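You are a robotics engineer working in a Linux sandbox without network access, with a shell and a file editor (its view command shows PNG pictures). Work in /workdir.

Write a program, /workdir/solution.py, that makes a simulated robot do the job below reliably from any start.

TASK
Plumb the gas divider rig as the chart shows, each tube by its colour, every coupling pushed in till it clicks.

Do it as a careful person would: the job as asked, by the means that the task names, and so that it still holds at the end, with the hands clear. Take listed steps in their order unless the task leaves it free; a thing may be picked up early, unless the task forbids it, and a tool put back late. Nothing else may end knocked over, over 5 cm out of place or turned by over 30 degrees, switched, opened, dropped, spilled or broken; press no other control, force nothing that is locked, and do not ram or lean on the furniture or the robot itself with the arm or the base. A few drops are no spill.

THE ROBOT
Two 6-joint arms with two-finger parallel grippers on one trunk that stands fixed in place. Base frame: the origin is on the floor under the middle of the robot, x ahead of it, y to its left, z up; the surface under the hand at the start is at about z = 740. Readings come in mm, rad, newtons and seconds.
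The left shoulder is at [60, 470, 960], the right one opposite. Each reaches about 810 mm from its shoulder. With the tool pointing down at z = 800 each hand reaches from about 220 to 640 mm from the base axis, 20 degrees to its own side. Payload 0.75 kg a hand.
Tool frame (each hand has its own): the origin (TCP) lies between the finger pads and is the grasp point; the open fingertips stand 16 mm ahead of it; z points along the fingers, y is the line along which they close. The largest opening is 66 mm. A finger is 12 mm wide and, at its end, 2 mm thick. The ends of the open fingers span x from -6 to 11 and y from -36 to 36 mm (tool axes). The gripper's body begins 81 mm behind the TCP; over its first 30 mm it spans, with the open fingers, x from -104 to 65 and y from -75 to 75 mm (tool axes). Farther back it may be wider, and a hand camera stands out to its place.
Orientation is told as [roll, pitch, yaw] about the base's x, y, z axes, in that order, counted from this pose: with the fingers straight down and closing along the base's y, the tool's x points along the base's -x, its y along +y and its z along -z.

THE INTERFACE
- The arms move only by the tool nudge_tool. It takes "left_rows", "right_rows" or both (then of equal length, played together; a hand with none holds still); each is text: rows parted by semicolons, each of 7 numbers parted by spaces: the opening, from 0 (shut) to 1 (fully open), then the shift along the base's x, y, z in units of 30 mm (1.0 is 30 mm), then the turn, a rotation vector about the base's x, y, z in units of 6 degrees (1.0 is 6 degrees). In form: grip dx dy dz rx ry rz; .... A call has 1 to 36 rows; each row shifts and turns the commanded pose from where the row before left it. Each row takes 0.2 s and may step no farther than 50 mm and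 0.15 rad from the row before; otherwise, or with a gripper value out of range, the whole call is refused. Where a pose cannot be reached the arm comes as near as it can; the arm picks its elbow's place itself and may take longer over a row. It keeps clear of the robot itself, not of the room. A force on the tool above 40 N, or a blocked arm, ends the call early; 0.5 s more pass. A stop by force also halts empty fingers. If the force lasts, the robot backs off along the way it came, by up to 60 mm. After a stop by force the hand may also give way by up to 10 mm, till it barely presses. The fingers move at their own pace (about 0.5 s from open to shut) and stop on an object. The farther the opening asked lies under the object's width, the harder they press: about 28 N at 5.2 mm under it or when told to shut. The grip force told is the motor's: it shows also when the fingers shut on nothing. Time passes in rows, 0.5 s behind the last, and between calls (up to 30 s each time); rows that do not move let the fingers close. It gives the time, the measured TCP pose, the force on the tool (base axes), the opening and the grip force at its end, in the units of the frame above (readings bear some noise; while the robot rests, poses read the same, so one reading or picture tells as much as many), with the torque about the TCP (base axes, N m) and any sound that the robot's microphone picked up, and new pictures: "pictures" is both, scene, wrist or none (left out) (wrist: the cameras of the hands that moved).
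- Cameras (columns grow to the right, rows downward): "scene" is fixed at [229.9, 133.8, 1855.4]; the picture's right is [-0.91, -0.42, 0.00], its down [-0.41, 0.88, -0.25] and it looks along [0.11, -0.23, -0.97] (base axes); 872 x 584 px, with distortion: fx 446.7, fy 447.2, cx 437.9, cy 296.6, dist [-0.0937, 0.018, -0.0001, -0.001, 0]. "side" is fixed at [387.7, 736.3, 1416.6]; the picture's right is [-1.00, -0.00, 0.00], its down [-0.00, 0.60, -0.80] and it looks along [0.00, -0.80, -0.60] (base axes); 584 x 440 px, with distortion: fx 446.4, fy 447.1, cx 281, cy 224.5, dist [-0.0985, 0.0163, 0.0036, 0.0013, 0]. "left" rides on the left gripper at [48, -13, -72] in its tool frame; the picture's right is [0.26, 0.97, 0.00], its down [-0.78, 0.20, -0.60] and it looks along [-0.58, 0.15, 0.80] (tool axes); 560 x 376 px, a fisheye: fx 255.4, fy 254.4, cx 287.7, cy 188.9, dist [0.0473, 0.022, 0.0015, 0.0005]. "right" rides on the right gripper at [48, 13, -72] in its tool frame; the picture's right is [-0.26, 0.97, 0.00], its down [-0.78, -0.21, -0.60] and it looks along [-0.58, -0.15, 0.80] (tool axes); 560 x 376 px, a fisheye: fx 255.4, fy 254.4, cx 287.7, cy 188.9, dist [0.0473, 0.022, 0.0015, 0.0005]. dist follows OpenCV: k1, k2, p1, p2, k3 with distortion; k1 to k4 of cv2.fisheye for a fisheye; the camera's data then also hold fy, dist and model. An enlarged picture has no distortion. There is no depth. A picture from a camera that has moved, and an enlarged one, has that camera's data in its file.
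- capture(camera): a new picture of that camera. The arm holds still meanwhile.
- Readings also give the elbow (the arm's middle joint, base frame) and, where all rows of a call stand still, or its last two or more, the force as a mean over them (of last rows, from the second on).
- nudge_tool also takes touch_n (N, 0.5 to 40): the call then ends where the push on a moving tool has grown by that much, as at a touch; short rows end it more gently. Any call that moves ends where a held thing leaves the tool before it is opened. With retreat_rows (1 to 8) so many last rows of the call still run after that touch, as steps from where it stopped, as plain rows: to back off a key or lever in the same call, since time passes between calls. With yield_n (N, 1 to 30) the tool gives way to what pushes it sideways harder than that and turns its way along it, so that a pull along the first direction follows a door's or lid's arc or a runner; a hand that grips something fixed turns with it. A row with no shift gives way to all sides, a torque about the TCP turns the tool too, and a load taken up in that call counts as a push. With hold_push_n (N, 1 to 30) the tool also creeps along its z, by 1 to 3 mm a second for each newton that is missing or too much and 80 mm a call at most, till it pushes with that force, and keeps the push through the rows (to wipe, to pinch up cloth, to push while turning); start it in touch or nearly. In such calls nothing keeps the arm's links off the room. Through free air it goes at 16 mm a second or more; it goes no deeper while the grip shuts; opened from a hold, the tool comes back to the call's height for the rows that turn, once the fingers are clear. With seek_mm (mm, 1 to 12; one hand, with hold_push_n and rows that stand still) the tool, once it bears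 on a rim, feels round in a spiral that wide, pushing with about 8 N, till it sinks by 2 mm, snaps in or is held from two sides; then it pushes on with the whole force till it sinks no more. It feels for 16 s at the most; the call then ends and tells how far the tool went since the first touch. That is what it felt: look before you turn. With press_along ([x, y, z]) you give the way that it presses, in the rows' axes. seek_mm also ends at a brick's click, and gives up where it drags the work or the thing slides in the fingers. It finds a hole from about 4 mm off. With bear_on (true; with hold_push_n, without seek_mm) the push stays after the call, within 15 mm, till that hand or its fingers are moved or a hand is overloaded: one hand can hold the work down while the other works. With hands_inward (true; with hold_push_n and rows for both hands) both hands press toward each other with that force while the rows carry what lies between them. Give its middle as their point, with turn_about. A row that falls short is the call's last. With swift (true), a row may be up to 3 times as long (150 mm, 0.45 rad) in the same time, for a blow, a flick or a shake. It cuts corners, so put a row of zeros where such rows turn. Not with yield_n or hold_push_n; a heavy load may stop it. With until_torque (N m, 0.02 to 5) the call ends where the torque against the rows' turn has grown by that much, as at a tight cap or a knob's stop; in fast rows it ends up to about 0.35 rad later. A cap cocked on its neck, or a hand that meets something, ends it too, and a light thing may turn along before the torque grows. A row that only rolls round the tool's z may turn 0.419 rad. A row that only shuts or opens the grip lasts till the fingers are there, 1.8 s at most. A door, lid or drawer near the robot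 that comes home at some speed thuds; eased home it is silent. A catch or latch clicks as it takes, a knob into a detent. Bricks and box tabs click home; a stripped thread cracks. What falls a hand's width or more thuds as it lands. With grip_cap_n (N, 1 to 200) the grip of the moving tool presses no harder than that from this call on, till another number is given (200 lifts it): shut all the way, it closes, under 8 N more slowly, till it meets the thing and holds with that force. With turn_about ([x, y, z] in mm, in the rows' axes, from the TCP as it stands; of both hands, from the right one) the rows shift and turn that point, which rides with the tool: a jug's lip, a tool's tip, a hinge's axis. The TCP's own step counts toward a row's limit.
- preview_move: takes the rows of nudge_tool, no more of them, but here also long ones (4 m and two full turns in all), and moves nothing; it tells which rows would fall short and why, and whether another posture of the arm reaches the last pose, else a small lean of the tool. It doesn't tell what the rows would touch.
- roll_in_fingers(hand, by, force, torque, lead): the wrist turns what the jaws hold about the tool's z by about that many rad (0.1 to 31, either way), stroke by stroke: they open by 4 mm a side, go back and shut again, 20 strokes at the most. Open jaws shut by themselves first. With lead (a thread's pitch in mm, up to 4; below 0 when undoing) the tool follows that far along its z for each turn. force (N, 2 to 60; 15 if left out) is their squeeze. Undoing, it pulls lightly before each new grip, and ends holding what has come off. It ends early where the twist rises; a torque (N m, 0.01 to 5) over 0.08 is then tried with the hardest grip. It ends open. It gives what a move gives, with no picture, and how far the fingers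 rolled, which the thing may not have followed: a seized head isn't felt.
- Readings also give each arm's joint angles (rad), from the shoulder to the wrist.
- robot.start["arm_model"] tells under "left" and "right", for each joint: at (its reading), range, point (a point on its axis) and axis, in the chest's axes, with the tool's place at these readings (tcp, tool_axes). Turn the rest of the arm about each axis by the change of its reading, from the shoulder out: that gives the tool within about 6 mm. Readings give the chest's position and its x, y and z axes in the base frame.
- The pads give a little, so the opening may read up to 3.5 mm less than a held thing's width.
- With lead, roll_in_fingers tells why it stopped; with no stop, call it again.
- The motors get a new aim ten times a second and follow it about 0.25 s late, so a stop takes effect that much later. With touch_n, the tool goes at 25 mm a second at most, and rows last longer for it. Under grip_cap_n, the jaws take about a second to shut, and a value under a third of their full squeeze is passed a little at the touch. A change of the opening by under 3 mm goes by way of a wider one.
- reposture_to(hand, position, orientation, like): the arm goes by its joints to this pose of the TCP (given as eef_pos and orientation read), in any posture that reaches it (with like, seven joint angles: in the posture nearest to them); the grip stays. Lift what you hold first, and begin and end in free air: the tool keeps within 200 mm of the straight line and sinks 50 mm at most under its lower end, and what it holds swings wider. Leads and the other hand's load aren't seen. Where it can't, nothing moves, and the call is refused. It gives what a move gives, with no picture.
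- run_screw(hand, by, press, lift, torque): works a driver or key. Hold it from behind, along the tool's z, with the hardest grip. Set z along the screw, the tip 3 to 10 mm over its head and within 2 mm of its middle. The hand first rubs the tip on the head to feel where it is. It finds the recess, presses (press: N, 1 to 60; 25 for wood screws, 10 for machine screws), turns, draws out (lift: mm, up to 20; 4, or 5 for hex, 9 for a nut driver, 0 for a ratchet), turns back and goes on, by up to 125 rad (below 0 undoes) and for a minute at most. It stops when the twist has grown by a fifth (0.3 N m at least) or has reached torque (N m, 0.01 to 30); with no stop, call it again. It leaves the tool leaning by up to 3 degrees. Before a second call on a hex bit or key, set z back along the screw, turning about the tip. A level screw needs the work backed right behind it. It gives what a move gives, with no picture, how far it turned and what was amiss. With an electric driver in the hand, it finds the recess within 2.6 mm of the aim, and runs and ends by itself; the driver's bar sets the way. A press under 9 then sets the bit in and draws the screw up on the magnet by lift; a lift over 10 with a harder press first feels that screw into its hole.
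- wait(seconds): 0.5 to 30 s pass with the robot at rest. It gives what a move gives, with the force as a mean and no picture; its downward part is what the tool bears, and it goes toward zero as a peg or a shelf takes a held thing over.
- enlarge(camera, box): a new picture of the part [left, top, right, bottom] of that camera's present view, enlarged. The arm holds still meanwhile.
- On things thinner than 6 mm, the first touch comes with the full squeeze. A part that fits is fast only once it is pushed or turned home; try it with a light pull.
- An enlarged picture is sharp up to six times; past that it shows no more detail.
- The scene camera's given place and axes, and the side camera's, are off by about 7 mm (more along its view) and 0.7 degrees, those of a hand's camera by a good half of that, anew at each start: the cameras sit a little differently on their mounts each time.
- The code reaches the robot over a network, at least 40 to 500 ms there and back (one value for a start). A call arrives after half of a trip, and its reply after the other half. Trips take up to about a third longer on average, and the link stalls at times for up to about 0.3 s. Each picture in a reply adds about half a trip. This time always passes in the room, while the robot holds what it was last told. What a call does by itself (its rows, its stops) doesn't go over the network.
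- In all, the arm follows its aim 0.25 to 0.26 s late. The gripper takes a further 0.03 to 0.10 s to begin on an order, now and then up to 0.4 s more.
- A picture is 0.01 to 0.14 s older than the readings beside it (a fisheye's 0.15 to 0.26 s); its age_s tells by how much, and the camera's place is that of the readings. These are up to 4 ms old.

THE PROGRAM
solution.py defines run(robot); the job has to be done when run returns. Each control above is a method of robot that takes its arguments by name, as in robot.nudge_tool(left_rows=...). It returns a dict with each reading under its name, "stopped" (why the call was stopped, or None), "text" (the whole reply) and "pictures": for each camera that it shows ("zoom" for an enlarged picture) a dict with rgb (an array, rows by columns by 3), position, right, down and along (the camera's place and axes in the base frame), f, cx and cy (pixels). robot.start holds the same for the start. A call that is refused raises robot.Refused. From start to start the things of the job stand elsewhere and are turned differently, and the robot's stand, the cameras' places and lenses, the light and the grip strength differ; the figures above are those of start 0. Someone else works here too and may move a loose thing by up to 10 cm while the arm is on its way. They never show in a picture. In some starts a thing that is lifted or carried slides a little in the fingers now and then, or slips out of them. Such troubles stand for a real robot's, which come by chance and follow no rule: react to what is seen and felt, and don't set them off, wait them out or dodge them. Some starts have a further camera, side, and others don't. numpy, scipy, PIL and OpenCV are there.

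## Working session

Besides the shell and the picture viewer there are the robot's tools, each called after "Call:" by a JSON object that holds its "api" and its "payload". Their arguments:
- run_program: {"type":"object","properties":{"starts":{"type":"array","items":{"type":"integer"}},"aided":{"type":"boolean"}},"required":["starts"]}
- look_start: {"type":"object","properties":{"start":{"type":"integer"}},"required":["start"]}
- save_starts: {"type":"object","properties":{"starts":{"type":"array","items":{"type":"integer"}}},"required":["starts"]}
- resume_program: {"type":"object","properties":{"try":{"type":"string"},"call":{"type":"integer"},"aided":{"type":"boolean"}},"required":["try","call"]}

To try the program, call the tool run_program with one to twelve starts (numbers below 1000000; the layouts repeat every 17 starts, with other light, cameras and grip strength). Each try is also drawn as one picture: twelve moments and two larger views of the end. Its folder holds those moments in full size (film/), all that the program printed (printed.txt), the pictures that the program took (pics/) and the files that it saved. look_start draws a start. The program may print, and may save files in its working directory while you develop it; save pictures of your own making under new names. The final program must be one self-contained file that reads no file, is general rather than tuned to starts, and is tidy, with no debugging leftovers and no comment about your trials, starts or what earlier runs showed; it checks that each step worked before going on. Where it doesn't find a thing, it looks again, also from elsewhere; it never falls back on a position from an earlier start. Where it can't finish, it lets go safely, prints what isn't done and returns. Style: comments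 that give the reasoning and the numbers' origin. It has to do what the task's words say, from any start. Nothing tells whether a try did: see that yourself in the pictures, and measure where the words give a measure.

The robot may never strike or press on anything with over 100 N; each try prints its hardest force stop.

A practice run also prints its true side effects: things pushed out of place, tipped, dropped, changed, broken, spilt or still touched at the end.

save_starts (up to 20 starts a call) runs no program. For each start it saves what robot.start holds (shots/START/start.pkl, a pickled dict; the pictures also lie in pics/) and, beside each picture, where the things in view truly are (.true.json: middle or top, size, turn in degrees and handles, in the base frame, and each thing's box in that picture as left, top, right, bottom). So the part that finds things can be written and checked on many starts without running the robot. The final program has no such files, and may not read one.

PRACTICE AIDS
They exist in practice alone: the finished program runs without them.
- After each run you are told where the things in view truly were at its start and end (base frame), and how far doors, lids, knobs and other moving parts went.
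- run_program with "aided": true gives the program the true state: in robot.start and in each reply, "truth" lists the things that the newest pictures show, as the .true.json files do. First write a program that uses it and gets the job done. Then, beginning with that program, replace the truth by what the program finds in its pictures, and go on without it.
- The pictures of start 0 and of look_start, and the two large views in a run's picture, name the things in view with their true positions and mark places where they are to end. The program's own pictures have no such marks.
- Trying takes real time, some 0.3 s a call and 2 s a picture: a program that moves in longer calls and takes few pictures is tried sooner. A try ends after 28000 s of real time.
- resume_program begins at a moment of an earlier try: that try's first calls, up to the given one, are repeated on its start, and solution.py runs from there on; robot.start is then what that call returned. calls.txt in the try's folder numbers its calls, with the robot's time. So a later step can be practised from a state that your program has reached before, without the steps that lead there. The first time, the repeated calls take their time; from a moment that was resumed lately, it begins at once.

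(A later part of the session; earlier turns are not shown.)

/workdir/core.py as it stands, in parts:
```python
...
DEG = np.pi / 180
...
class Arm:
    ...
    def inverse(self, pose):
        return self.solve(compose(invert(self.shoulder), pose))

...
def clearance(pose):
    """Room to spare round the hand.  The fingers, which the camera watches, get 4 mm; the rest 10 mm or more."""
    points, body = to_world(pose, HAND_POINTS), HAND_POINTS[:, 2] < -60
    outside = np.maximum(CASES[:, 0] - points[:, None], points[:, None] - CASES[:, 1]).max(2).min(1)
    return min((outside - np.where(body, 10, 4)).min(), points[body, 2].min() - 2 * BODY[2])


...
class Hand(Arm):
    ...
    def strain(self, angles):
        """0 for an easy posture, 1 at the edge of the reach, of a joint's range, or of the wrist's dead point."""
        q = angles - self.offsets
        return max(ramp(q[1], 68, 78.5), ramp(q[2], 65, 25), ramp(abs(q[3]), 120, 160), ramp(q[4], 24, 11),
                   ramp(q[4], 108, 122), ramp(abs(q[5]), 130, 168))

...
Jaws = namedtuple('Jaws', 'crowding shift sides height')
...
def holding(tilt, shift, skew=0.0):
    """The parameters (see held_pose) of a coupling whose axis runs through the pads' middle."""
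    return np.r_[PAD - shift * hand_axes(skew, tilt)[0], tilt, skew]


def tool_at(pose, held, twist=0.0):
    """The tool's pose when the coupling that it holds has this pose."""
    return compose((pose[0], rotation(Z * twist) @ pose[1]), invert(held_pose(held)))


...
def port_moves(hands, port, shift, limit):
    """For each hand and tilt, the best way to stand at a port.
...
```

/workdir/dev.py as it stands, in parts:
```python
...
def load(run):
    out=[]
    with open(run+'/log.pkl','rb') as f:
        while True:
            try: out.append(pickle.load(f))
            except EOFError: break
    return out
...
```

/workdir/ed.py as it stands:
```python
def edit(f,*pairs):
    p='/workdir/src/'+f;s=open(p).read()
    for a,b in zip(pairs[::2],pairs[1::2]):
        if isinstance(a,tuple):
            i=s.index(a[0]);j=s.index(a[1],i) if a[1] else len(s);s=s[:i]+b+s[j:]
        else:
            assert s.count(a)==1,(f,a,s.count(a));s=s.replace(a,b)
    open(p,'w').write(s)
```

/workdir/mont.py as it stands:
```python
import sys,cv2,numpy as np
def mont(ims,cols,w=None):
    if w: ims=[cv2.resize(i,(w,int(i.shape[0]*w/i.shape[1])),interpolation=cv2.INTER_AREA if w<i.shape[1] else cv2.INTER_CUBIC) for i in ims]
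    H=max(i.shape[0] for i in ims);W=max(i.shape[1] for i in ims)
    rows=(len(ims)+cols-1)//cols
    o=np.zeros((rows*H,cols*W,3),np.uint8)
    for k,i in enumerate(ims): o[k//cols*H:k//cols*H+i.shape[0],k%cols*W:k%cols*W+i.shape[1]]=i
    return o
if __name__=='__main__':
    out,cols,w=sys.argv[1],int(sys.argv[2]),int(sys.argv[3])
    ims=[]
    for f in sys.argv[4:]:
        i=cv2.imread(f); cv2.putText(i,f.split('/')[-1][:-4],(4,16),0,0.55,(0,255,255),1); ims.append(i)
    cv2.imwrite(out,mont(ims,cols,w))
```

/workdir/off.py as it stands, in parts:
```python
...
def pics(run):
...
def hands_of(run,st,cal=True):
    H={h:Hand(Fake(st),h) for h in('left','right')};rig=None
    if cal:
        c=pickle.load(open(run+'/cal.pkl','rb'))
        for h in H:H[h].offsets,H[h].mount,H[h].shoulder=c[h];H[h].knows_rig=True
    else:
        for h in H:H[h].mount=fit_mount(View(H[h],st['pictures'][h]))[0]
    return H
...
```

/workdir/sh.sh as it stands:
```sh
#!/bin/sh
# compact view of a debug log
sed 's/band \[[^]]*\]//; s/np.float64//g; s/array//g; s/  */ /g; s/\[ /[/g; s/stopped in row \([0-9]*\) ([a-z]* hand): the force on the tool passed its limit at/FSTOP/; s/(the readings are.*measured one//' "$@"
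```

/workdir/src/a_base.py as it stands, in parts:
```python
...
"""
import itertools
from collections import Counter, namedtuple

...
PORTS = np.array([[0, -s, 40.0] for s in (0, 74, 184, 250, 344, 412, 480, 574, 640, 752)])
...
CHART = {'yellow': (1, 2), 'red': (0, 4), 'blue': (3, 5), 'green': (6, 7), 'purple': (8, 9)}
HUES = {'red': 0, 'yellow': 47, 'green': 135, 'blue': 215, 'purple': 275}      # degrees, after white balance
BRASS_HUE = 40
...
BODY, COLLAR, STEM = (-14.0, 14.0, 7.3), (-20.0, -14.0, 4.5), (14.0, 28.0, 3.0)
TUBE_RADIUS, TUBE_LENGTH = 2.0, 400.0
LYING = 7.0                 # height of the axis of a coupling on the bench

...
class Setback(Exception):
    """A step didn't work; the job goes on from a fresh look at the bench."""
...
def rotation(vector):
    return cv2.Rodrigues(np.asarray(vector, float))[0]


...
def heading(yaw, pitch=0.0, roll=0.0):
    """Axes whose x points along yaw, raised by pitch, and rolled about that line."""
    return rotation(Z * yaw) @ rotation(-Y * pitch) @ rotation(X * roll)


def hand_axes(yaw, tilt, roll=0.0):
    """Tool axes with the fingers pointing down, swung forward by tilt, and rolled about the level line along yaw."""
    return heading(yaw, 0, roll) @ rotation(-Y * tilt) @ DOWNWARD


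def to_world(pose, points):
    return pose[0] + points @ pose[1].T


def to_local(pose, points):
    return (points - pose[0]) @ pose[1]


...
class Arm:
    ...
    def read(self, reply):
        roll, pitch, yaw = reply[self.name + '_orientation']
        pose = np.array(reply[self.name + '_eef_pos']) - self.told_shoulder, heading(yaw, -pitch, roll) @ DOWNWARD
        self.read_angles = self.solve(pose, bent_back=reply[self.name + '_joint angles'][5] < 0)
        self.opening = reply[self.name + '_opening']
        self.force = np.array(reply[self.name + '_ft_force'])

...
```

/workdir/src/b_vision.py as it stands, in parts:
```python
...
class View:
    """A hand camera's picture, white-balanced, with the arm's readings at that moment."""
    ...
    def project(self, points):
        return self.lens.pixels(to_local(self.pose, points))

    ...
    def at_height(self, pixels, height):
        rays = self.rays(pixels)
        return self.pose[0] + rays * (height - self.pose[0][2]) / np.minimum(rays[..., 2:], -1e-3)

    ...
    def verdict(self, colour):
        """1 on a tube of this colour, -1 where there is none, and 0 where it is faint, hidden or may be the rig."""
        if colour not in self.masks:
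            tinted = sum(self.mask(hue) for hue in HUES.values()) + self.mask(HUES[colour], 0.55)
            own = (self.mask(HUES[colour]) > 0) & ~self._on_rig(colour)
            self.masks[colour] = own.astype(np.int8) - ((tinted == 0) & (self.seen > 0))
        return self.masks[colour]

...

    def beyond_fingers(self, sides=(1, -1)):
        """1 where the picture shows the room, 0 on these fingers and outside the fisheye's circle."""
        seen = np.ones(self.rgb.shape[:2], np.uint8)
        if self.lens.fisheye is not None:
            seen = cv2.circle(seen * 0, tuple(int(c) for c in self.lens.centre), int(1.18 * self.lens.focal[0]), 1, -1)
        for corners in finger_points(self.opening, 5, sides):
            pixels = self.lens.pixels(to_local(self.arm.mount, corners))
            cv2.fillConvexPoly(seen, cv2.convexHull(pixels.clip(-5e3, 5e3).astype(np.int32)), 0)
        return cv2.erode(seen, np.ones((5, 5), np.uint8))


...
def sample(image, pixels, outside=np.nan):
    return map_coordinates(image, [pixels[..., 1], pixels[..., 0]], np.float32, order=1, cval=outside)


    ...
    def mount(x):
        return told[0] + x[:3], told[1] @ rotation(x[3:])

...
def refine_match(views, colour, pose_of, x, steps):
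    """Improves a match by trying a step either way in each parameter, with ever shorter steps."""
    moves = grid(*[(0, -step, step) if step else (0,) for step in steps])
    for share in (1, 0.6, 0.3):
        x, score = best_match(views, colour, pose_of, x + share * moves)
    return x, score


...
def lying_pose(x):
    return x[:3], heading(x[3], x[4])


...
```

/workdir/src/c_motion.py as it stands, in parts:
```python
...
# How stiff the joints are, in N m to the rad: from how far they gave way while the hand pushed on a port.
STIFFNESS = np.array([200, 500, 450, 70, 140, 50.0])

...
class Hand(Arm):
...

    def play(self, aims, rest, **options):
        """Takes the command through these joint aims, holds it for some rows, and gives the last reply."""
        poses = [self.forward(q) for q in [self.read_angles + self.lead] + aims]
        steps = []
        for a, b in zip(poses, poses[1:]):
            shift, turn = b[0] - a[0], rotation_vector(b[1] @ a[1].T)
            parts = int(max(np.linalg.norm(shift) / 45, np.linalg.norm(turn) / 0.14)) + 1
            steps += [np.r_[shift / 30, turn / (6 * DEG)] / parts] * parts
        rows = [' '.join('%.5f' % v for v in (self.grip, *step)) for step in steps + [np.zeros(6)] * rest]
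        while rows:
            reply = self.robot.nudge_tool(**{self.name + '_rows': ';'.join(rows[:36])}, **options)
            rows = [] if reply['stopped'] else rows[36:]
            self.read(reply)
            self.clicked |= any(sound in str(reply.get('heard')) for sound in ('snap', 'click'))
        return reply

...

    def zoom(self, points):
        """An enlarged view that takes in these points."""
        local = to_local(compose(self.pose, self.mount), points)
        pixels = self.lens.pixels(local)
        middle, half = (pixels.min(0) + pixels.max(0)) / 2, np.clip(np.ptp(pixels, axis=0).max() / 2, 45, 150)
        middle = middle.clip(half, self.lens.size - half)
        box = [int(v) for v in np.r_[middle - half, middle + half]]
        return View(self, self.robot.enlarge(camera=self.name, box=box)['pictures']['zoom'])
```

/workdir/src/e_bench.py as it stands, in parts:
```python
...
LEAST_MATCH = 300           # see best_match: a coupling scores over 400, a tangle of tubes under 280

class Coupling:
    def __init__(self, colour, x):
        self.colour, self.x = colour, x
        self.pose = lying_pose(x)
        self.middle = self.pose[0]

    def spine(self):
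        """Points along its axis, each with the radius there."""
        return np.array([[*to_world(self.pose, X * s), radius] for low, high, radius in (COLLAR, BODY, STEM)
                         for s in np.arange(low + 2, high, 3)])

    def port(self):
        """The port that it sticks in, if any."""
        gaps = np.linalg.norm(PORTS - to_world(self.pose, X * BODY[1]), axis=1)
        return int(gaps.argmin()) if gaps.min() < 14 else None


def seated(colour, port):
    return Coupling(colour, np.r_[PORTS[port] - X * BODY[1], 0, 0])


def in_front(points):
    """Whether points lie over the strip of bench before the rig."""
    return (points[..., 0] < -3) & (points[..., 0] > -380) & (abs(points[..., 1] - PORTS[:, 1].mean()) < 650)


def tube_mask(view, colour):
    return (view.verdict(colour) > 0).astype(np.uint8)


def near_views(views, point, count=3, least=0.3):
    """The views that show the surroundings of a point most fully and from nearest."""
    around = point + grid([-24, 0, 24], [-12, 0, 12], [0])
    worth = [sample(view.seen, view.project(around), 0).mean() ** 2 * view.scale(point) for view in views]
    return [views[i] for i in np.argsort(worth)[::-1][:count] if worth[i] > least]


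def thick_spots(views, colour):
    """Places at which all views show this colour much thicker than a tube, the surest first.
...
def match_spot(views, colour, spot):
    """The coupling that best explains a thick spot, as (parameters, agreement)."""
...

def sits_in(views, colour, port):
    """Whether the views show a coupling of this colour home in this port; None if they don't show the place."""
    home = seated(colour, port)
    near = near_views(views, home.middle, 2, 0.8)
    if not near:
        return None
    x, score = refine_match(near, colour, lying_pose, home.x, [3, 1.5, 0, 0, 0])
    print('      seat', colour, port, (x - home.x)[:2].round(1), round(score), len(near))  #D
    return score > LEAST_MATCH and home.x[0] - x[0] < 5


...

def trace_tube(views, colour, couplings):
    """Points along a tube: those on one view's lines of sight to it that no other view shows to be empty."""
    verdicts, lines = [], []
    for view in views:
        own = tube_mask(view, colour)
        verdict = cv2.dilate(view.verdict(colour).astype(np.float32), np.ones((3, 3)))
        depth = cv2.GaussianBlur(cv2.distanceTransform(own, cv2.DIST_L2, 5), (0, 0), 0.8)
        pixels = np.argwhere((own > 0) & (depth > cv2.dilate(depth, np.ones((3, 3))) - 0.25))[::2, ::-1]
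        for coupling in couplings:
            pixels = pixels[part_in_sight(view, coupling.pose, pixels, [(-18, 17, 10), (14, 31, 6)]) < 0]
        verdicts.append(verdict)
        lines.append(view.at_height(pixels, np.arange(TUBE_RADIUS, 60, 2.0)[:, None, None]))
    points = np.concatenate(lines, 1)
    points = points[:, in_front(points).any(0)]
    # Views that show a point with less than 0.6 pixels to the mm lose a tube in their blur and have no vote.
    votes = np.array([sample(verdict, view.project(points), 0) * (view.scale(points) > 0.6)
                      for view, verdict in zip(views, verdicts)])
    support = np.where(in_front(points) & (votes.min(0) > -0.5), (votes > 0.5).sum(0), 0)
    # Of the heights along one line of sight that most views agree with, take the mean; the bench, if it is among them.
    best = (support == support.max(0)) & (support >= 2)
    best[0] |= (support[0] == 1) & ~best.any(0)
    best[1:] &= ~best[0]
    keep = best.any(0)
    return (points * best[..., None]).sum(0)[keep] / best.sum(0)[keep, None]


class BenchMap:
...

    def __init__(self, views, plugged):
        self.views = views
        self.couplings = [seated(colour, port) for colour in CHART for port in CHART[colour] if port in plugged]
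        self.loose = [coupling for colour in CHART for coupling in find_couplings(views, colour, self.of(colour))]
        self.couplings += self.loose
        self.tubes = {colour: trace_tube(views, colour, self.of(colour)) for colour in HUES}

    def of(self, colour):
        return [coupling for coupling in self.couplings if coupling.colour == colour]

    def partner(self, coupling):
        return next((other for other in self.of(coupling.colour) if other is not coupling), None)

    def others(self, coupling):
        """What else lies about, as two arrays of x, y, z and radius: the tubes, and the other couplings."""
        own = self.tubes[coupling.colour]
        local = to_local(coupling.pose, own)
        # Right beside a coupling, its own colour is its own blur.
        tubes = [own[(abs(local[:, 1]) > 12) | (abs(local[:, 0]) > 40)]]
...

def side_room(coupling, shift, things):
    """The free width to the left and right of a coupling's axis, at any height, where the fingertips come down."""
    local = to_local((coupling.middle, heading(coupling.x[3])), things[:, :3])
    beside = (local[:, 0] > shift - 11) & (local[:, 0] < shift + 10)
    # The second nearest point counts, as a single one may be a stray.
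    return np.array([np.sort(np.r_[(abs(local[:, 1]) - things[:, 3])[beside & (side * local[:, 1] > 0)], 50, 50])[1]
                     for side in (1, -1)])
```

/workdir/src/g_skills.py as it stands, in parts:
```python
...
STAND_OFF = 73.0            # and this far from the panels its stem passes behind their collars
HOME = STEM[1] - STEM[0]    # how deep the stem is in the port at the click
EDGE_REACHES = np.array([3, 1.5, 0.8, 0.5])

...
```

View /workdir/v/a.png

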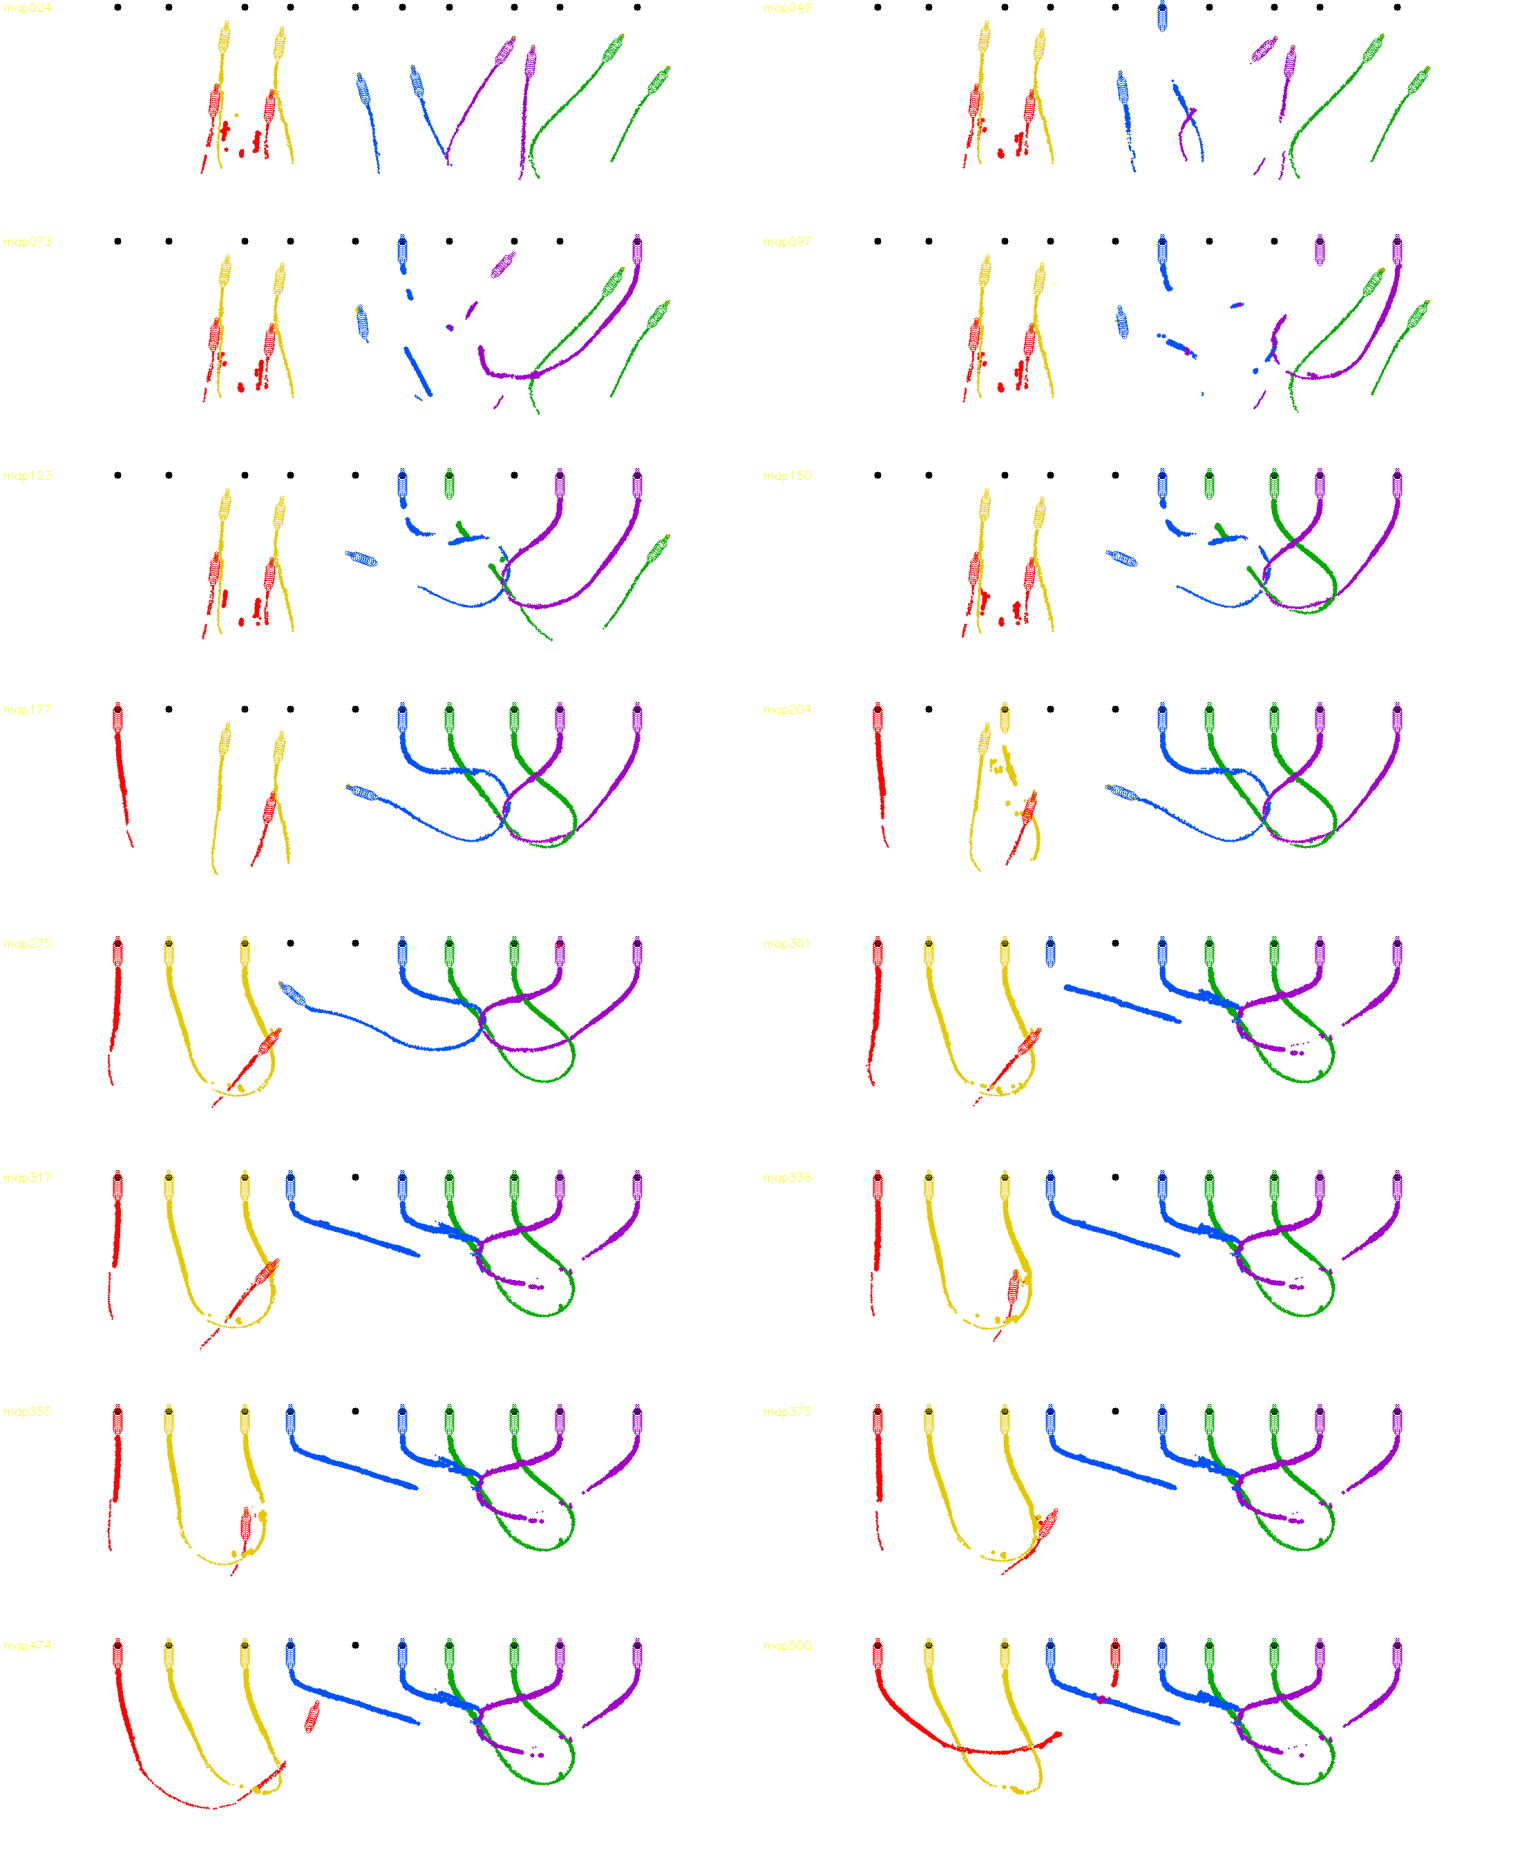

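```bash
cd /workdir; cat > t14.py <<'E'
from off import *
for run in ('runs/013_start11','runs/009_start12'):
  st,lg,P=pics(run);H=hands_of(run,st);hs=list(H.values())
  J=Jaws(0,-2,np.array([15.,15]),-1)
  for port in (2,3,4,5):
    print(run,port,[(m.hand.name[0],round(m.held[3]/DEG),round(m.hand.strain(m.hand.inverse(tool_at(m.goal,m.held))),2)) for m in port_moves(hs,port,-2,1.0)])
  if '12' in run: break
  ms=port_moves([hs[1]],4,-2,.55)
  for yaw in (0,-20,-40,-60):
    print('right, yaw',yaw,'cols y=-160..-380')
    for x in (-70,-100,-130,-160,-190):
        print(x,' '.join('%4.1f'%min(hs[1].strain(hs[1].inverse(tool_at(lying_pose(np.array([x,y,7,yaw*DEG,0])),m.held))) for m in ms) for y in range(-160,-381,-20)))
  for yaw in (0,-20):
    print('left, yaw',yaw)
    for x in (-70,-100,-130,-160,-190):
        print(x,' '.join('%4.1f'%min([hs[0].strain(hs[0].inverse(t)) for t in [tool_at(lying_pose(np.array([x,y,7,yaw*DEG,0])),holding(k*DEG,-2)) for k in (0,15,30,45)] if clearance(t)>=0]+[9]) for y in range(-160,-381,-20)))
  ms=port_moves([hs[1]],8,-2,.55)
  for yaw in (20,40,60):
    print('right port 8, yaw',yaw,'cols y=-400..-700',[round(m.held[3]/DEG) for m in ms])
    for x in (-70,-100,-130,-160,-190):
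        print(x,' '.join('%4.1f'%min([hs[1].strain(hs[1].inverse(t)) for t in [tool_at(lying_pose(np.array([x,y,7,yaw*DEG,0])),m.held) for m in ms] if clearance(t)>=0]+[9]) for y in range(-400,-701,-30)))
E
python3 t14.py | sed 's/np.float64//g'
```

```text
runs/013_start11 2 [('l', 20, (0.06)), ('l', 25, (0.04)), ('l', 30, 0.0), ('l', 35, (0.03)), ('l', 40, (0.04)), ('l', 45, 0.0)]
runs/013_start11 3 [('l', 35, (0.53)), ('l', 40, (0.11)), ('l', 45, (0.06)), ('r', 25, (0.85)), ('r', 30, (0.71)), ('r', 35, (0.61)), ('r', 40, (0.54)), ('r', 45, (0.49))]
runs/013_start11 4 [('l', 40, (0.97)), ('l', 45, (0.97)), ('r', 25, (0.1)), ('r', 30, (0.07)), ('r', 35, (0.08)), ('r', 40, (0.09)), ('r', 45, (0.03))]
runs/013_start11 5 [('r', 25, (0.05)), ('r', 30, (0.04)), ('r', 35, 0.0), ('r', 40, 0.0), ('r', 45, 0.0)]
right, yaw 0 cols y=-160..-380
-70  2.2  2.3  2.3  2.3  1.5  0.9  0.5  0.3  0.1  0.0  0.0  0.0
-100  2.3  2.3  2.3  1.7  1.0  0.6  0.3  0.1  0.0  0.0  0.0  0.0
-130  2.3  2.3  2.1  1.2  0.7  0.4  0.2  0.0  0.0  0.0  0.0  0.0
-160  2.3  2.3  1.5  0.9  0.5  0.2  0.1  0.0  0.0  0.0  0.0  0.0
-190  2.3  2.1  1.2  0.6  0.3  0.1  0.0  0.0  0.0  0.0  0.0  0.0
right, yaw -20 cols y=-160..-380
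-70  2.2  2.2  2.2  2.3  2.3  2.3  2.3  1.3  0.7  0.5  0.2  0.1
-100  2.2  2.2  2.3  2.3  2.3  2.3  1.4  0.8  0.5  0.3  0.1  0.0
-130  2.2  2.3  2.3  2.3  2.3  1.6  0.8  0.5  0.3  0.1  0.0  0.0
-160  2.2  2.3  2.3  2.3  2.0  0.9  0.6  0.4  0.2  0.0  0.0  0.0
-190  2.3  2.3  2.3  2.3  1.2  0.7  0.4  0.2  0.1  0.0  0.0  0.0
right, yaw -40 cols y=-160..-380
-70  2.2  2.2  2.2  2.2  2.2  2.3  2.3  2.3  2.3  1.4  0.8  0.6
-100  2.2  2.2  2.2  2.2  2.3  2.3  2.3  2.3  1.3  0.8  0.5  0.4
-130  2.2  2.2  2.2  2.3  2.3  2.3  2.3  1.4  0.8  0.5  0.3  0.2
-160  2.2  2.2  2.3  2.3  2.3  2.3  1.5  0.8  0.6  0.3  0.2  0.0
-190  2.2  2.2  2.3  2.3  2.3  2.0  0.9  0.6  0.4  0.2  0.0  0.0
right, yaw -60 cols y=-160..-380
-70  2.2  2.2  2.2  2.2  2.2  2.2  2.2  2.3  2.3  2.3  2.3  1.4
-100  2.2  2.2  2.2  2.2  2.2  2.2  2.3  2.3  2.3  2.3  1.2  0.7
-130  2.2  2.2  2.2  2.2  2.2  2.3  2.3  2.3  2.3  1.1  0.7  0.5
-160  2.2  2.2  2.2  2.2  2.3  2.3  2.3  2.3  1.2  0.7  0.5  0.3
-190  2.2  2.2  2.2  2.3  2.3  2.3  2.3  1.3  0.8  0.5  0.3  0.1
left, yaw 0
-70  0.0  0.0  0.0  0.0  0.1  0.2  0.4  0.8  1.3  2.3  2.4  2.4
-100  0.0  0.0  0.0  0.0  0.0  0.1  0.3  0.5  0.9  1.5  2.2  2.2
-130  0.0  0.0  0.0  0.0  0.0  0.0  0.1  0.3  0.6  1.1  1.7  2.1
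-160  0.0  0.0  0.0  0.0  0.0  0.0  0.0  0.2  0.4  0.8  1.3  2.1
-190  0.0  0.0  0.0  0.0  0.0  0.0  0.0  0.1  0.3  0.6  1.0  1.7
left, yaw -20
-70  0.3  0.1  0.0  0.0  0.1  0.0  0.0  0.2  0.4  0.7  1.2  1.9
-100  0.0  0.0  0.0  0.0  0.0  0.0  0.0  0.0  0.2  0.4  0.8  1.3
-130  0.0  0.0  0.0  0.0  0.0  0.0  0.0  0.0  0.1  0.2  0.5  0.9
-160  0.0  0.0  0.0  0.0  0.0  0.0  0.0  0.0  0.0  0.1  0.3  0.6
-190  0.0  0.0  0.0  0.0  0.0  0.0  0.0  0.0  0.0  0.0  0.2  0.4
right port 8, yaw 20 cols y=-400..-700 [25, 30, 40, 45]
-70  0.0  0.1  0.3  0.6  0.8  1.1  1.5  1.3  1.1  0.9  0.8
-100  0.0  0.2  0.5  0.7  0.8  1.1  1.4  1.4  1.2  1.0  1.0
-130  0.1  0.4  0.5  0.6  0.9  1.1  1.3  1.4  1.2  1.1  1.0
-160  0.2  0.3  0.5  0.7  0.9  1.1  1.2  1.3  1.3  1.0  0.8
-190  0.1  0.4  0.6  0.8  1.0  1.0  0.9  1.3  1.6  1.1  1.0
right port 8, yaw 40 cols y=-400..-700 [25, 30, 40, 45]
-70  0.1  0.3  0.5  0.6  0.7  0.6  0.4  0.4  0.3  0.3  0.2
-100  0.4  0.6  0.8  0.8  0.7  0.7  0.7  0.6  0.6  0.5  0.4
-130  0.6  0.8  1.0  1.0  1.0  0.9  0.9  0.8  0.8  0.6  0.4
-160  0.8  1.1  1.3  1.2  1.1  1.1  1.0  0.9  0.7  0.5  0.4
-190  0.9  1.2  1.4  1.6  1.2  1.1  0.9  0.7  0.6  0.6  0.5
right port 8, yaw 60 cols y=-400..-700 [25, 30, 40, 45]
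-70  0.2  0.2  0.1  0.1  0.0  0.0  0.0  0.0  0.0  0.0  0.0
-100  0.1  0.2  0.2  0.2  0.1  0.1  0.1  0.0  0.0  0.0  0.0
-130  0.4  0.5  0.4  0.3  0.3  0.4  0.3  0.1  0.0  0.0  0.0
-160  0.6  0.5  0.5  0.5  0.6  0.5  0.4  0.2  0.0  0.0  0.0
-190  0.7  0.7  0.7  0.7  0.8  0.6  0.4  0.2  0.2  0.2  0.0
runs/009_start12 2 [('l', 20, 0.0), ('l', 25, (0.22)), ('l', 30, (0.56)), ('l', 35, 0.0), ('l', 40, 0.0), ('l', 45, 0.0)]
runs/009_start12 3 [('l', 35, 0.0), ('l', 40, 0.0), ('l', 45, 0.0), ('r', 25, (0.92)), ('r', 30, (0.8)), ('r', 35, (0.72)), ('r', 40, (0.66)), ('r', 45, (0.64))]
runs/009_start12 4 [('l', 25, (0.25)), ('l', 30, (0.17)), ('l', 35, (0.11)), ('l', 40, (0.06)), ('l', 45, (0.03)), ('r', 25, (0.09)), ('r', 30, (0.07)), ('r', 35, (0.0)), ('r', 40, (0.05)), ('r', 45, (0.1))]
runs/009_start12 5 [('l', 25, (0.96)), ('l', 30, (0.84)), ('l', 35, (0.75)), ('l', 40, (0.69)), ('l', 45, (0.7)), ('r', 25, (0.02)), ('r', 30, (0.03)), ('r', 35, 0.0), ('r', 40, 0.0), ('r', 45, 0.0)]
```

```bash
cd /workdir; ./sh.sh runs/013_start0/dbg.txt | sed -n '/^STEP 287/,/^STEP 308/p' | grep -v 'spot\|seat' | cut -c1-200; echo; for r in 0 11; do ./sh.sh runs/013_start$r/dbg.txt | grep '^STEP\|^ held' | awk '/^STEP/{s=$0;n=0;next}{if(n++==1)print substr(s,1,70),"::",substr($0,1,50)}'; done
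```

```text
STEP 287 purple [-143. -515. 7.] 37 -> 8 right [25. 0.] -20 1.38 -2 [15. 15.] -1.0
 288 left [-215.5 134.6 254.7] err [-1.3 -3.7 15.5] [-1.3 -0.7 -0.3] q [0 -1 104 -1 76 0] dq [3 -25 -28 -23 42 13] F [15.5 -0.5 1.4] 29.7 564.0
 289 right [-160.3 -521.5 69.4] err [-1. -1. -6.7] [-0.6 0.5 -0.4] q [46 33 105 -33 22 55] dq [2 17 -2 -12 2 18] F [-6.8 -7.6 5.3] 29.7 567.5
 lying [-142.6 -515.8 7.9] [35. -3.] moved [0.4 -0.4 0.9] 496 0.97
 291 right [-146.6 -517.4 35.7] err [-1.3 -0.8 -1.3] [0.1 0.1 0.2] q [44 40 101 -30 21 53] dq [-1 0 7 -1 -8 -1] F [-7.4 -6.6 6. ] 29.7 569.4
 292 right [-145.2 -517.6 17.7] err [0.1 -1. 0.7] [0.1 -0.1 -0.3] q [44 43 101 -34 19 57] dq [-2 -3 4 -5 -2 9] F [-7.1 -7.3 7.8] 29.7 570.9
 closed 12.9
 294 right [-80.7 -641.7 74.4] err [-4.2 -1.7 -3.1] [-0.1 0.7 -0.4] q [26 33 104 -29 23 49] dq [1 0 9 5 3 4] F [1.2 1.4 5.4] 12.9 574.5
 295 right [-52.1 -638.9 52.5] err [3.4 1.1 1.1] [-0.1 -0.7 0.1] q [25 40 98 -32 20 51] dq [1 3 -7 -22 -4 18] F [-9.8 -4. 5.7] 12.6 576.1
 held [(([-2.2, 0.5, 8.8]), ([15.1, 1.3]), 0.44), (([-3.7, 0.3, 8.6]), ([19.3, 0.5]), 0.79)] [-0.4 0. 6.1] 15 379
 port [0.7 -0.3 0. ] 50
Setback: the purple coupling has slid too far in the fingers
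 297 right [-74.7 -639.7 55.1] err [-1.7 -0.8 2.5] [0.3 0. -0.2] q [26 37 104 -35 18 56] dq [-2 -11 8 12 -1 -9] F [12. 5.5 -7.5] 12.6 578.1
 298 right [-72.8 -638.4 33.8] err [0.2 0.5 1.7] [0. -0.3 -0.2] q [27 40 103 -42 16 63] dq [2 -4 1 -10 1 13] F [-8.7 -3.2 6.4] 12.6 579.6
 299 right [-72.8 -640.3 20.9] err [0.2 -1.4 0.8] [0.2 0.2 0. ] q [26 42 103 -44 15 64] dq [-6 -3 1 25 -2 -29] F [-7.4 -3.4 6.3] 12.6 581.1
 302 right [-85.7 -640. 81.9] err [-0.1 2.1 -0.3] [-0. -0. 0.1] q [27 31 105 -30 22 50] dq [5 2 -2 -3 0 5] F [10.5 5. -7.9] 23.8 584.8
 303 right [-79.2 -459. 155.9] err [0.8 1. -4.1] [-0.4 0.2 -0. ] q [41 48 56 -6 69 27] dq [1 13 -10 -3 3 3] F [-4.8 -3.3 1.9] 23.8 587.7
 304 right [-152.7 -590.9 166.1] err [2.3 -0.9 6.1] [0.5 0.1 -0.4] q [33 22 96 -5 53 19] dq [-9 -7 -13 12 17 -9] F [12.8 8.9 -2.5] 23.8 590.5
 305 right [-81. -717.9 158.3] err [-1. 2.1 -1.7] [0.3 -0.1 0.1] q [12 26 92 -1 53 -4] dq [4 0 7 5 -9 0] F [-12.8 -1.5 -1.1] 23.8 592.6
 306 right [-153. -849.6 164.4] err [2. 0.4 4.4] [0.8 -0.3 0. ] q [-9 13 109 3 50 -28] dq [-7 -3 -12 19 14 -16] F [13.1 -2. -1.8] 23.8 595.0
 307 right [-210.8 -804.1 239. ] err [-0.1 -1.4 0.4] [-0.9 -0.1 0.3] q [1 0 107 -3 72 1] dq [6 -2 1 -16 -1 5] F [0.4 0.1 -7.7] 23.8 596.8
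 308 left [-153.3 -326.7 145.8] err [1.7 3.3 -14.2] [1.3 0.4 0.3] q [-52 55 46 -2 69 -38] dq [3 23 3 9 -4 -4] F [-16.9 22. -1.3] 29.7 601.1
 option 1.09 purple [-64. -637. 7.] 8 ('right', 0.89) 0.0 []
STEP 308 purple [-64. -637. 7.] 2 -> 8 right [30. 0.] -20 0.89 -2 [15. 15.] -1.0

STEP 24 blue [-120. -411. 7.] -15 -> 5 right [30. 0.] 0 0.06 -2 [15. 1 ::  held [(([0.5, 0.1, 12.4]), ([28.2, 0.1]), 0.83), 
STEP 48 red [-174. -31. 7.] 13 -> 0 left [25. 0.] 0 0.09 -2 [15. 15.]  ::  held [(([1.8, 0.1, 10.6]), ([24.2, -0.9]), 0.81),
STEP 70 yellow [-161. -167. 7.] 22 -> 1 left [30. 0.] 0 0.0 -2 [15. 15 ::  held [(([2. , 0.1, 11.2]), ([28.4, -0.4]), 0.92),
STEP 94 yellow [-132. -241. 7.] -17 -> 2 left [35. 0.] 0 0.05 -2 [15.  ::  held [(([3. , 0.1, 12.8]), ([34. , 0.2]), 0.94), 
STEP 119 blue [-99. -333. 7.] -20 -> 3 left [40. 0.] 0 0.08 -2 [15. 15 ::  held [(([3.1, 0.2, 11.8]), ([38.3, 0.1]), 0.98), 
STEP 145 green [-75. -732. 7.] -23 -> 6 right [35. 0.] 0 0.08 -2 [15.  ::  held [(([2.9, 0. , 12.2]), ([30.3, -0.1]), 0.82),
STEP 170 purple [-103. -550. 7.] 11 -> 9 right [20. 0.] 0 0.11 -2 [15. ::  held [(([2. , 0.2, 10.3]), ([20.1, 0.2]), 0.84), 
STEP 196 red [-156. -110. 7.] 4 -> 4 left [35. 0.] 0 0.46 -2 [15. 15.] ::  held [(([3.1, 0.2, 11.4]), ([31.4, -0.8]), 0.92),
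STEP 240 green [-106. -803. 7.] -63 -> 7 right [30. 0.] 0 0.0 -2 [15.  ::  held [(([1.4, 0. , 11.8]), ([28.8, -0.3]), 0.85),
STEP 308 purple [-64. -637. 7.] 2 -> 8 right [30. 0.] -20 0.89 -2 [15. ::  held [(([0.2, -0. , 11.8]), ([26.3, 0.7]), 0.83),
STEP 24 blue [-111. -433. 7.] 15 -> 5 right [25. 0.] 0 0.09 -2 [15. 15 ::  held [(([0. , 0.1, 11.7]), ([23.5, 0.3]), 0.8), (
STEP 49 purple [-83. -597. 7.] -9 -> 9 right [25. 0.] -10 0.21 -2 [15. ::  held [(([-0.7, 0. , 11. ]), ([18., 1.]), 0.8), ((
STEP 73 purple [-36. -556. 7.] -42 -> 8 right [45. 0.] 0 0.67 -2 [15.  ::  held [(([2.2, 0.4, 11.8]), ([44.6, -0.9]), 0.9), 
STEP 97 green [-62. -716. 7.] -35 -> 6 right [30. 0.] 0 0.0 -2 [15. 15 ::  held [(([2.2, 0.1, 10.9]), ([27.2, 1.1]), 0.83), 
STEP 123 green [-109. -781. 7.] -37 -> 7 right [25. 0.] -10 0.14 -2 [1 ::  held [(([-3. , -0.2, 14.4]), ([17.4, -0.2]), 0.77
STEP 150 red [-139. -140. 7.] -7 -> 0 left [25. 0.] 0 0.03 -2 [15. 8.8 ::  held [(([3.1, 0.1, 14. ]), ([23.9, -1.1]), 0.84),
STEP 177 yellow [-59. -234. 7.] -9 -> 2 left [40. 0.] 0 0.05 -2 [15. 1 ::  held [(([2.2, 0.2, 12.8]), ([38.5, 0.1]), 1.0), (
STEP 204 yellow [-47. -154. 7.] -11 -> 1 left [30. 0.] 0 0.0 -2 [15. 1 ::  held [(([1.6, 0.1, 11.8]), ([28.3, 0.6]), 1.0), (
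STEP 231 blue [-122. -356. 7.] 69 -> 3 right [45. 0.] 10 0.76 -2 [15.  ::  held [(([4.3, 0.2, 10.4]), ([43.4, -0.7]), 0.92),
STEP 275 blue [-75. -254. 7.] 49 -> 3 right [45. 0.] -20 1.24 -2 [15.  ::  held [(([1.1, 0.5, 13.5]), ([45.5, -0.9]), 0.81),
STEP 474 red [-107. -281. 7.] -18 -> 4 right [45. 0.] 20 0.65 -2 [15.  ::  held [(([1.6, 0.1, 13.1]), ([43.3, -0.1]), 0.96),
```

```bash
cd /workdir; cp -r src src_v1; cat > e1.py <<'E'
from ed import edit
edit('a_base.py',
'import itertools\n','import copy\nimport itertools\n',
"""    def beyond_fingers(self, sides=(1, -1)):""",
'''    def without(self, hidden):
        """A copy of this view in which these pixels tell nothing."""
        view = copy.copy(self)
        view.hsv, view.seen, view.masks = self.hsv * ~hidden[..., None], self.seen * ~hidden, {}
        return view

    def strip(self, low, high):
        """True on the pixels that may show a tube, lying or plugged in, within this range of y."""
        pixels = np.indices(self.seen.shape)[::-1].transpose(1, 2, 0)
        ys = self.at_height(pixels, np.array([0, PORTS[0, 2]])[:, None, None, None])[..., 1]
        return (ys.max(0) > low) & (ys.min(0) < high)

    def beyond_fingers(self, sides=(1, -1)):''',
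"HUES = {","COLOUR_OF = {port: colour for colour in CHART for port in CHART[colour]}\nHUES = {")

edit('c_motion.py',
"STIFFNESS = np.array([200,","STIFFNESS = np.array([240,",
"""            reply = self.robot.nudge_tool(**{self.name + '_rows': ';'.join(rows[:36])}, **options)
            rows = [] if reply['stopped'] else rows[36:]
            self.read(reply)
            self.clicked |= any(sound in str(reply.get('heard')) for sound in ('snap', 'click'))
""","""            reply = self.call(self.robot.nudge_tool, **{self.name + '_rows': ';'.join(rows[:36])}, **options)
            rows = [] if reply['stopped'] else rows[36:]
            self.read(reply)
""",
"""    def play(self, aims""",'''    def call(self, control, **arguments):
        try:
            reply = control(**arguments)
        except self.robot.Refused as refusal:
            raise Setback('a call for the %s arm was refused: %s' % (self.name, refusal)) from refusal
        self.clicked |= any(sound in str(reply.get('heard')) for sound in ('snap', 'click'))
        return reply

    def play(self, aims''',
"""        return View(self, self.robot.enlarge(camera=self.name, box=box)['pictures']['zoom'])
""","""        return View(self, self.call(self.robot.enlarge, camera=self.name, box=box)['pictures']['zoom'])
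""",
"""    def zoom(self, points):""",'''    def overlook(self, spot, height):
        """A pose at this height from which the camera sees a spot of the bench, or None if that is out of reach.

        The spot comes midway between the picture's edge and the fingertips.  Far from its shoulder the hand leans,
        to keep the elbow bent.
        """
        poses = []
        for tilt, roll in ((4, 0), (8, 10), (10, 20), (15, 30), (25, 35), (-12, 0), (-25, 0)):
            axes = hand_axes(-self.side * 15 * DEG, tilt * DEG, -self.side * roll * DEG)
            eye, sight = axes @ self.mount[0], axes @ rotation(-Y * 11 * DEG) @ Z
            poses.append((np.r_[spot, 0] + sight * (height + eye[2]) / sight[2] - eye, axes))
        pose = min(poses, key=lambda pose: max(0.5, self.strain(self.inverse(pose))))
        return pose if self.strain(self.inverse(pose)) < 1 else None

    def zoom(self, points):''')

edit('e_bench.py',
("class Coupling:","def in_front"),
'''class Coupling:
    """x: see lying_pose; port: the one that it sits in or is meant for."""

    def __init__(self, colour, x, port=None):
        self.colour, self.x, self.port = colour, x, port
        self.pose = lying_pose(x)
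        self.middle = self.pose[0]

    def spine(self):
        """Points along its axis, each with the radius there."""
        return np.array([[*to_world(self.pose, X * s), radius] for low, high, radius in (COLLAR, BODY, STEM)
                         for s in np.arange(low + 2, high, 3)])

    def short_of(self, port):
        """How far it is from being home in a port."""
        return np.linalg.norm(PORTS[port] - to_world(self.pose, X * BODY[1]))


def seated(port):
    return Coupling(COLOUR_OF[port], np.r_[PORTS[port] - X * BODY[1], 0, 0], port)


def silhouettes(view, couplings):
    """True on the pixels that show these couplings, with 2.5 mm round them for blur and error."""
    image = np.zeros(view.seen.shape, np.uint8)
    for spine in (coupling.spine() for coupling in couplings):
        middles, radii = view.project(spine[:, :3]), (spine[:, 3] + 2.5) * view.scale(spine[:, :3])
        for column, row, radius in np.c_[middles, radii].round().astype(int).tolist():
            cv2.circle(image, (column, row), radius, 1, -1)
    return image > 0


''',
("def sits_in(","def trace_tube("),
'''def seems_empty(views, port):
    """Whether the views show this port without its coupling home in it."""
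    home = seated(port)
    near = near_views(views, home.middle, 2, 0.8)
    if not near:
        return False
    x, score = refine_match(near, home.colour, lying_pose, home.x, [3, 1.5, 0, 0, 0])
    print('      seat', home.colour, port, (x - home.x)[:2].round(1), round(score), len(near))  #D
    return score < LEAST_MATCH or home.x[0] - x[0] > 5


def find_couplings(views, colour, known):
    """The couplings of a colour that the views show besides the known ones; there are two in all."""
    if len(known) == 2:
        return []
    views = [view.without(silhouettes(view, known)) for view in views] if known else views
    found, tried = [], [coupling.middle for coupling in known]
    for on_bench, spot in thick_spots(views, colour):
        near = near_views(views, spot)
        if near and len(tried) < 6 and all(np.linalg.norm(spot - other) > 13 for other in tried):
            tried.append(spot)
            match = match_spot(near, colour, on_bench)
            if spot[2] > LYING + 5:
                # A single view hardly tells the height, so a raised coupling has to fit clearly better.
                raised = match_spot(near, colour, spot)
                match = raised if raised[1] > 1.2 * match[1] or not in_front(match[0]) else match
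            found.append(match)
            print('      spot', colour, spot.round(1), found[-1][0][:3].round(1), (found[-1][0][3:] / DEG).round(), round(found[-1][1]), len(near))  #D
    best = list(known)
    for x, score in sorted(found, key=lambda match: -match[1]):
        # Two couplings don't overlap, even where one lies right behind the other.
        gaps = [np.linalg.norm(other.spine()[:, :3] - x[:3], axis=1).min() for other in best]
        if score > LEAST_MATCH and in_front(x) and min(gaps, default=np.inf) > 10:
            best.append(Coupling(colour, x))
    return best[len(known):2]


''',
("def trace_tube(","    points = np.concatenate(lines, 1)"),
'''def trace_tube(views, colour, couplings):
    """Points along a tube: those on one view's lines of sight to it that no other view shows to be empty."""
    verdicts, lines = [], []
    for view in views:
        own = tube_mask(view, colour)
        depth = cv2.GaussianBlur(cv2.distanceTransform(own, cv2.DIST_L2, 5), (0, 0), 0.8)
        # A patch that doesn't reach beyond the couplings is a speck on one of them, or its brass stem.
        count, patches = cv2.connectedComponents(own)
        true = np.bincount(patches[(own > 0) & ~silhouettes(view, couplings)], minlength=count)[patches] >= 6
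        true &= ~silhouettes(view, [coupling for coupling in couplings if coupling.colour == colour])
        pixels = np.argwhere(true & (depth > cv2.dilate(depth, np.ones((3, 3))) - 0.25))[::2, ::-1]
        verdicts.append(cv2.dilate(view.verdict(colour).astype(np.float32), np.ones((3, 3))))
        lines.append(view.at_height(pixels, np.arange(TUBE_RADIUS, 60, 2.0)[:, None, None]))
''',
("    def __init__(self, views, plugged):","    def of(self"),
'''    def __init__(self, views, plugged):
        self.views = views  #D
        self.plugged = plugged
        self.couplings = [seated(port) for port in plugged]
        self.loose = []
        for colour, ports in CHART.items():
            ends = find_couplings(views, colour, self.of(colour))
            # An end that sticks in one of its ports stays there.  Else the least sum of squared ways along the row
            # takes the left end to the left port, so that the tube doesn't cross itself.
            pairings = (list(zip(ends, free)) for free in itertools.permutations(set(ports) - plugged))
            for end, port in min(pairings, key=lambda pairs: sum(
                    (end.middle[1] - PORTS[port, 1]) ** 2 - 1e6 * (end.short_of(port) < HOME) for end, port in pairs)):
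                end.port = port
            self.loose += ends
        self.couplings += self.loose
        self.tubes = {colour: trace_tube(views, colour, self.couplings) for colour in CHART}

''',
("def side_room(",None),
'''def side_room(coupling, shift, things):
    """The free width to the left and right of a coupling's axis where the fingers, which lean back, come down."""
    local = to_local((coupling.middle, heading(coupling.x[3])), things[:, :3])
    beside = (local[:, 0] > shift - 11 - 0.8 * local[:, 2].clip(0)) & (local[:, 0] < shift + 10)
    # The second nearest point counts, as a single one may be a stray.
    return np.array([np.sort(np.r_[(abs(local[:, 1]) - things[:, 3])[beside & (side * local[:, 1] > 0)], 50, 50])[1]
                     for side in (1, -1)])


def tube_curve(one, other):
    """Roughly how a tube lies between couplings at two poses: the cubic of its length that leaves both straight."""
    t = np.linspace(0, 1, 50)[:, None]
    weights = np.hstack([(1 - t) ** 3, 3 * t * (1 - t) ** 2, 3 * t * t * (1 - t), t ** 3])
    for handle in range(20, 340, 10):
        ends = np.outer([COLLAR[0], COLLAR[0] - handle], X)
        curve = weights @ np.vstack([to_world(one, ends), to_world(other, ends[::-1])])
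        if np.linalg.norm(np.diff(curve, axis=0), axis=1).sum() > TUBE_LENGTH:
            break
    return curve


def possible_knots(bench):
    """Tubes that lie close together but belong so far apart that, hooked into each other, they would end up taut.

    Each pair comes as the right end of the tube that belongs on the left, the left end of the other, and points
    round the stretch where they may cross.
    """
    for one, other in itertools.permutations(bench.loose, 2):
        facing = (one.port, other.port) == (CHART[one.colour][1], CHART[other.colour][0])
        if facing and PORTS[one.port, 1] - PORTS[other.port, 1] > 150 and bench.partner(one) and bench.partner(other):
            curves = [tube_curve(end.pose, bench.partner(end).pose) for end in (one, other)]
            close = np.vstack([a[cKDTree(b).query(a)[0] < 35] for a, b in (curves, curves[::-1])])
            if len(close):
                yield one, other, close


def crossings(view, upper, lower):
    """Where one colour's tube lies over another's: there the lower one shows in two pieces, parted by the upper."""
    scale = view.scale(view.at_height(view.lens.size / 2, 0))
    pieces = [contour[:, 0] for contour in cv2.findContours(tube_mask(view, lower), cv2.RETR_EXTERNAL,
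                                                            cv2.CHAIN_APPROX_NONE)[0]
              if cv2.contourArea(contour) > 20 * scale ** 2]
    places = []
    for one, other in itertools.combinations(pieces, 2):
        gaps, nearest = cKDTree(one).query(other)
        bridge = np.linspace(other[gaps.argmin()], one[nearest[gaps.argmin()]], 21)
        if gaps.min() < 30 * scale and sample(tube_mask(view, upper), bridge).mean() > 0.35:
            places.append(view.at_height(bridge[10], TUBE_RADIUS))
    return places

''')
edit('a_base.py',"LYING = 7.0 ","HOME = STEM[1] - STEM[0]    # how deep the stem is in the port when the body meets the panel\nLYING = 7.0 ")
edit('g_skills.py',"HOME = STEM[1] - STEM[0]    # how deep the stem is in the port at the click\n","")
E
python3 e1.py; grep -h mount runs/0{09,12,13}*/{dbg,printed}.txt 2>/dev/null | cut -c1-60 | head -20; python3 -c "
import cv2,glob;print(cv2.imread(sorted(glob.glob('runs/013_start0/pics/*zoom.png'))[0]).shape)"; python3 - <<'E'
import pickle
s=pickle.load(open('/workdir/shots/0/start.pkl','rb'));print(s['arm_model']['left']['range'])
E
```

```text
mount [ 46.7 -12.3 -68.8] 1.0
mount [ 48.4  11.4 -69.6] 1.0
mount [ 46.1 -12.9 -70. ] 1.0
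mount [ 55.6  13.4 -77.4] 1.0
mount [ 46.7 -12.3 -68.8] 1.0
mount [ 48.4  11.4 -69.6] 1.0
mount [ 46.1 -12.9 -70. ] 1.0
mount [ 55.6  13.4 -77.4] 1.0
(560, 560, 3)
[[-3.05433, 3.05433], [-1.81514, 1.22173], [0.0, 0.0], [0.03491, 3.10669], [-3.05433, 3.05433], [-1.8326, 2.19911], [-3.05433, 3.05433]]Traceback (most recent call last):
  File "/workdir/e1.py", line 2, in <module>
    edit('a_base.py',
    ~~~~^^^^^^^^^^^^^
    'import itertools\n','import copy\nimport itertools\n',
    ^^^^^^^^^^^^^^^^^^^^^^^^^^^^^^^^^^^^^^^^^^^^^^^^^^^^^^^
    ...<13 lines>...
        def beyond_fingers(self, sides=(1, -1)):''',
        ^^^^^^^^^^^^^^^^^^^^^^^^^^^^^^^^^^^^^^^^^^^^
    "HUES = {","COLOUR_OF = {port: colour for colour in CHART for port in CHART[colour]}\nHUES = {")
    ^^^^^^^^^^^^^^^^^^^^^^^^^^^^^^^^^^^^^^^^^^^^^^^^^^^^^^^^^^^^^^^^^^^^^^^^^^^^^^^^^^^^^^^^^^^^^^^^
  File "/workdir/ed.py", line 7, in edit
    assert s.count(a)==1,(f,a,s.count(a));s=s.replace(a,b)
           ^^^^^^^^^^^^^
AssertionError: ('a_base.py', '    def beyond_fingers(self, sides=(1, -1)):', 0)
```

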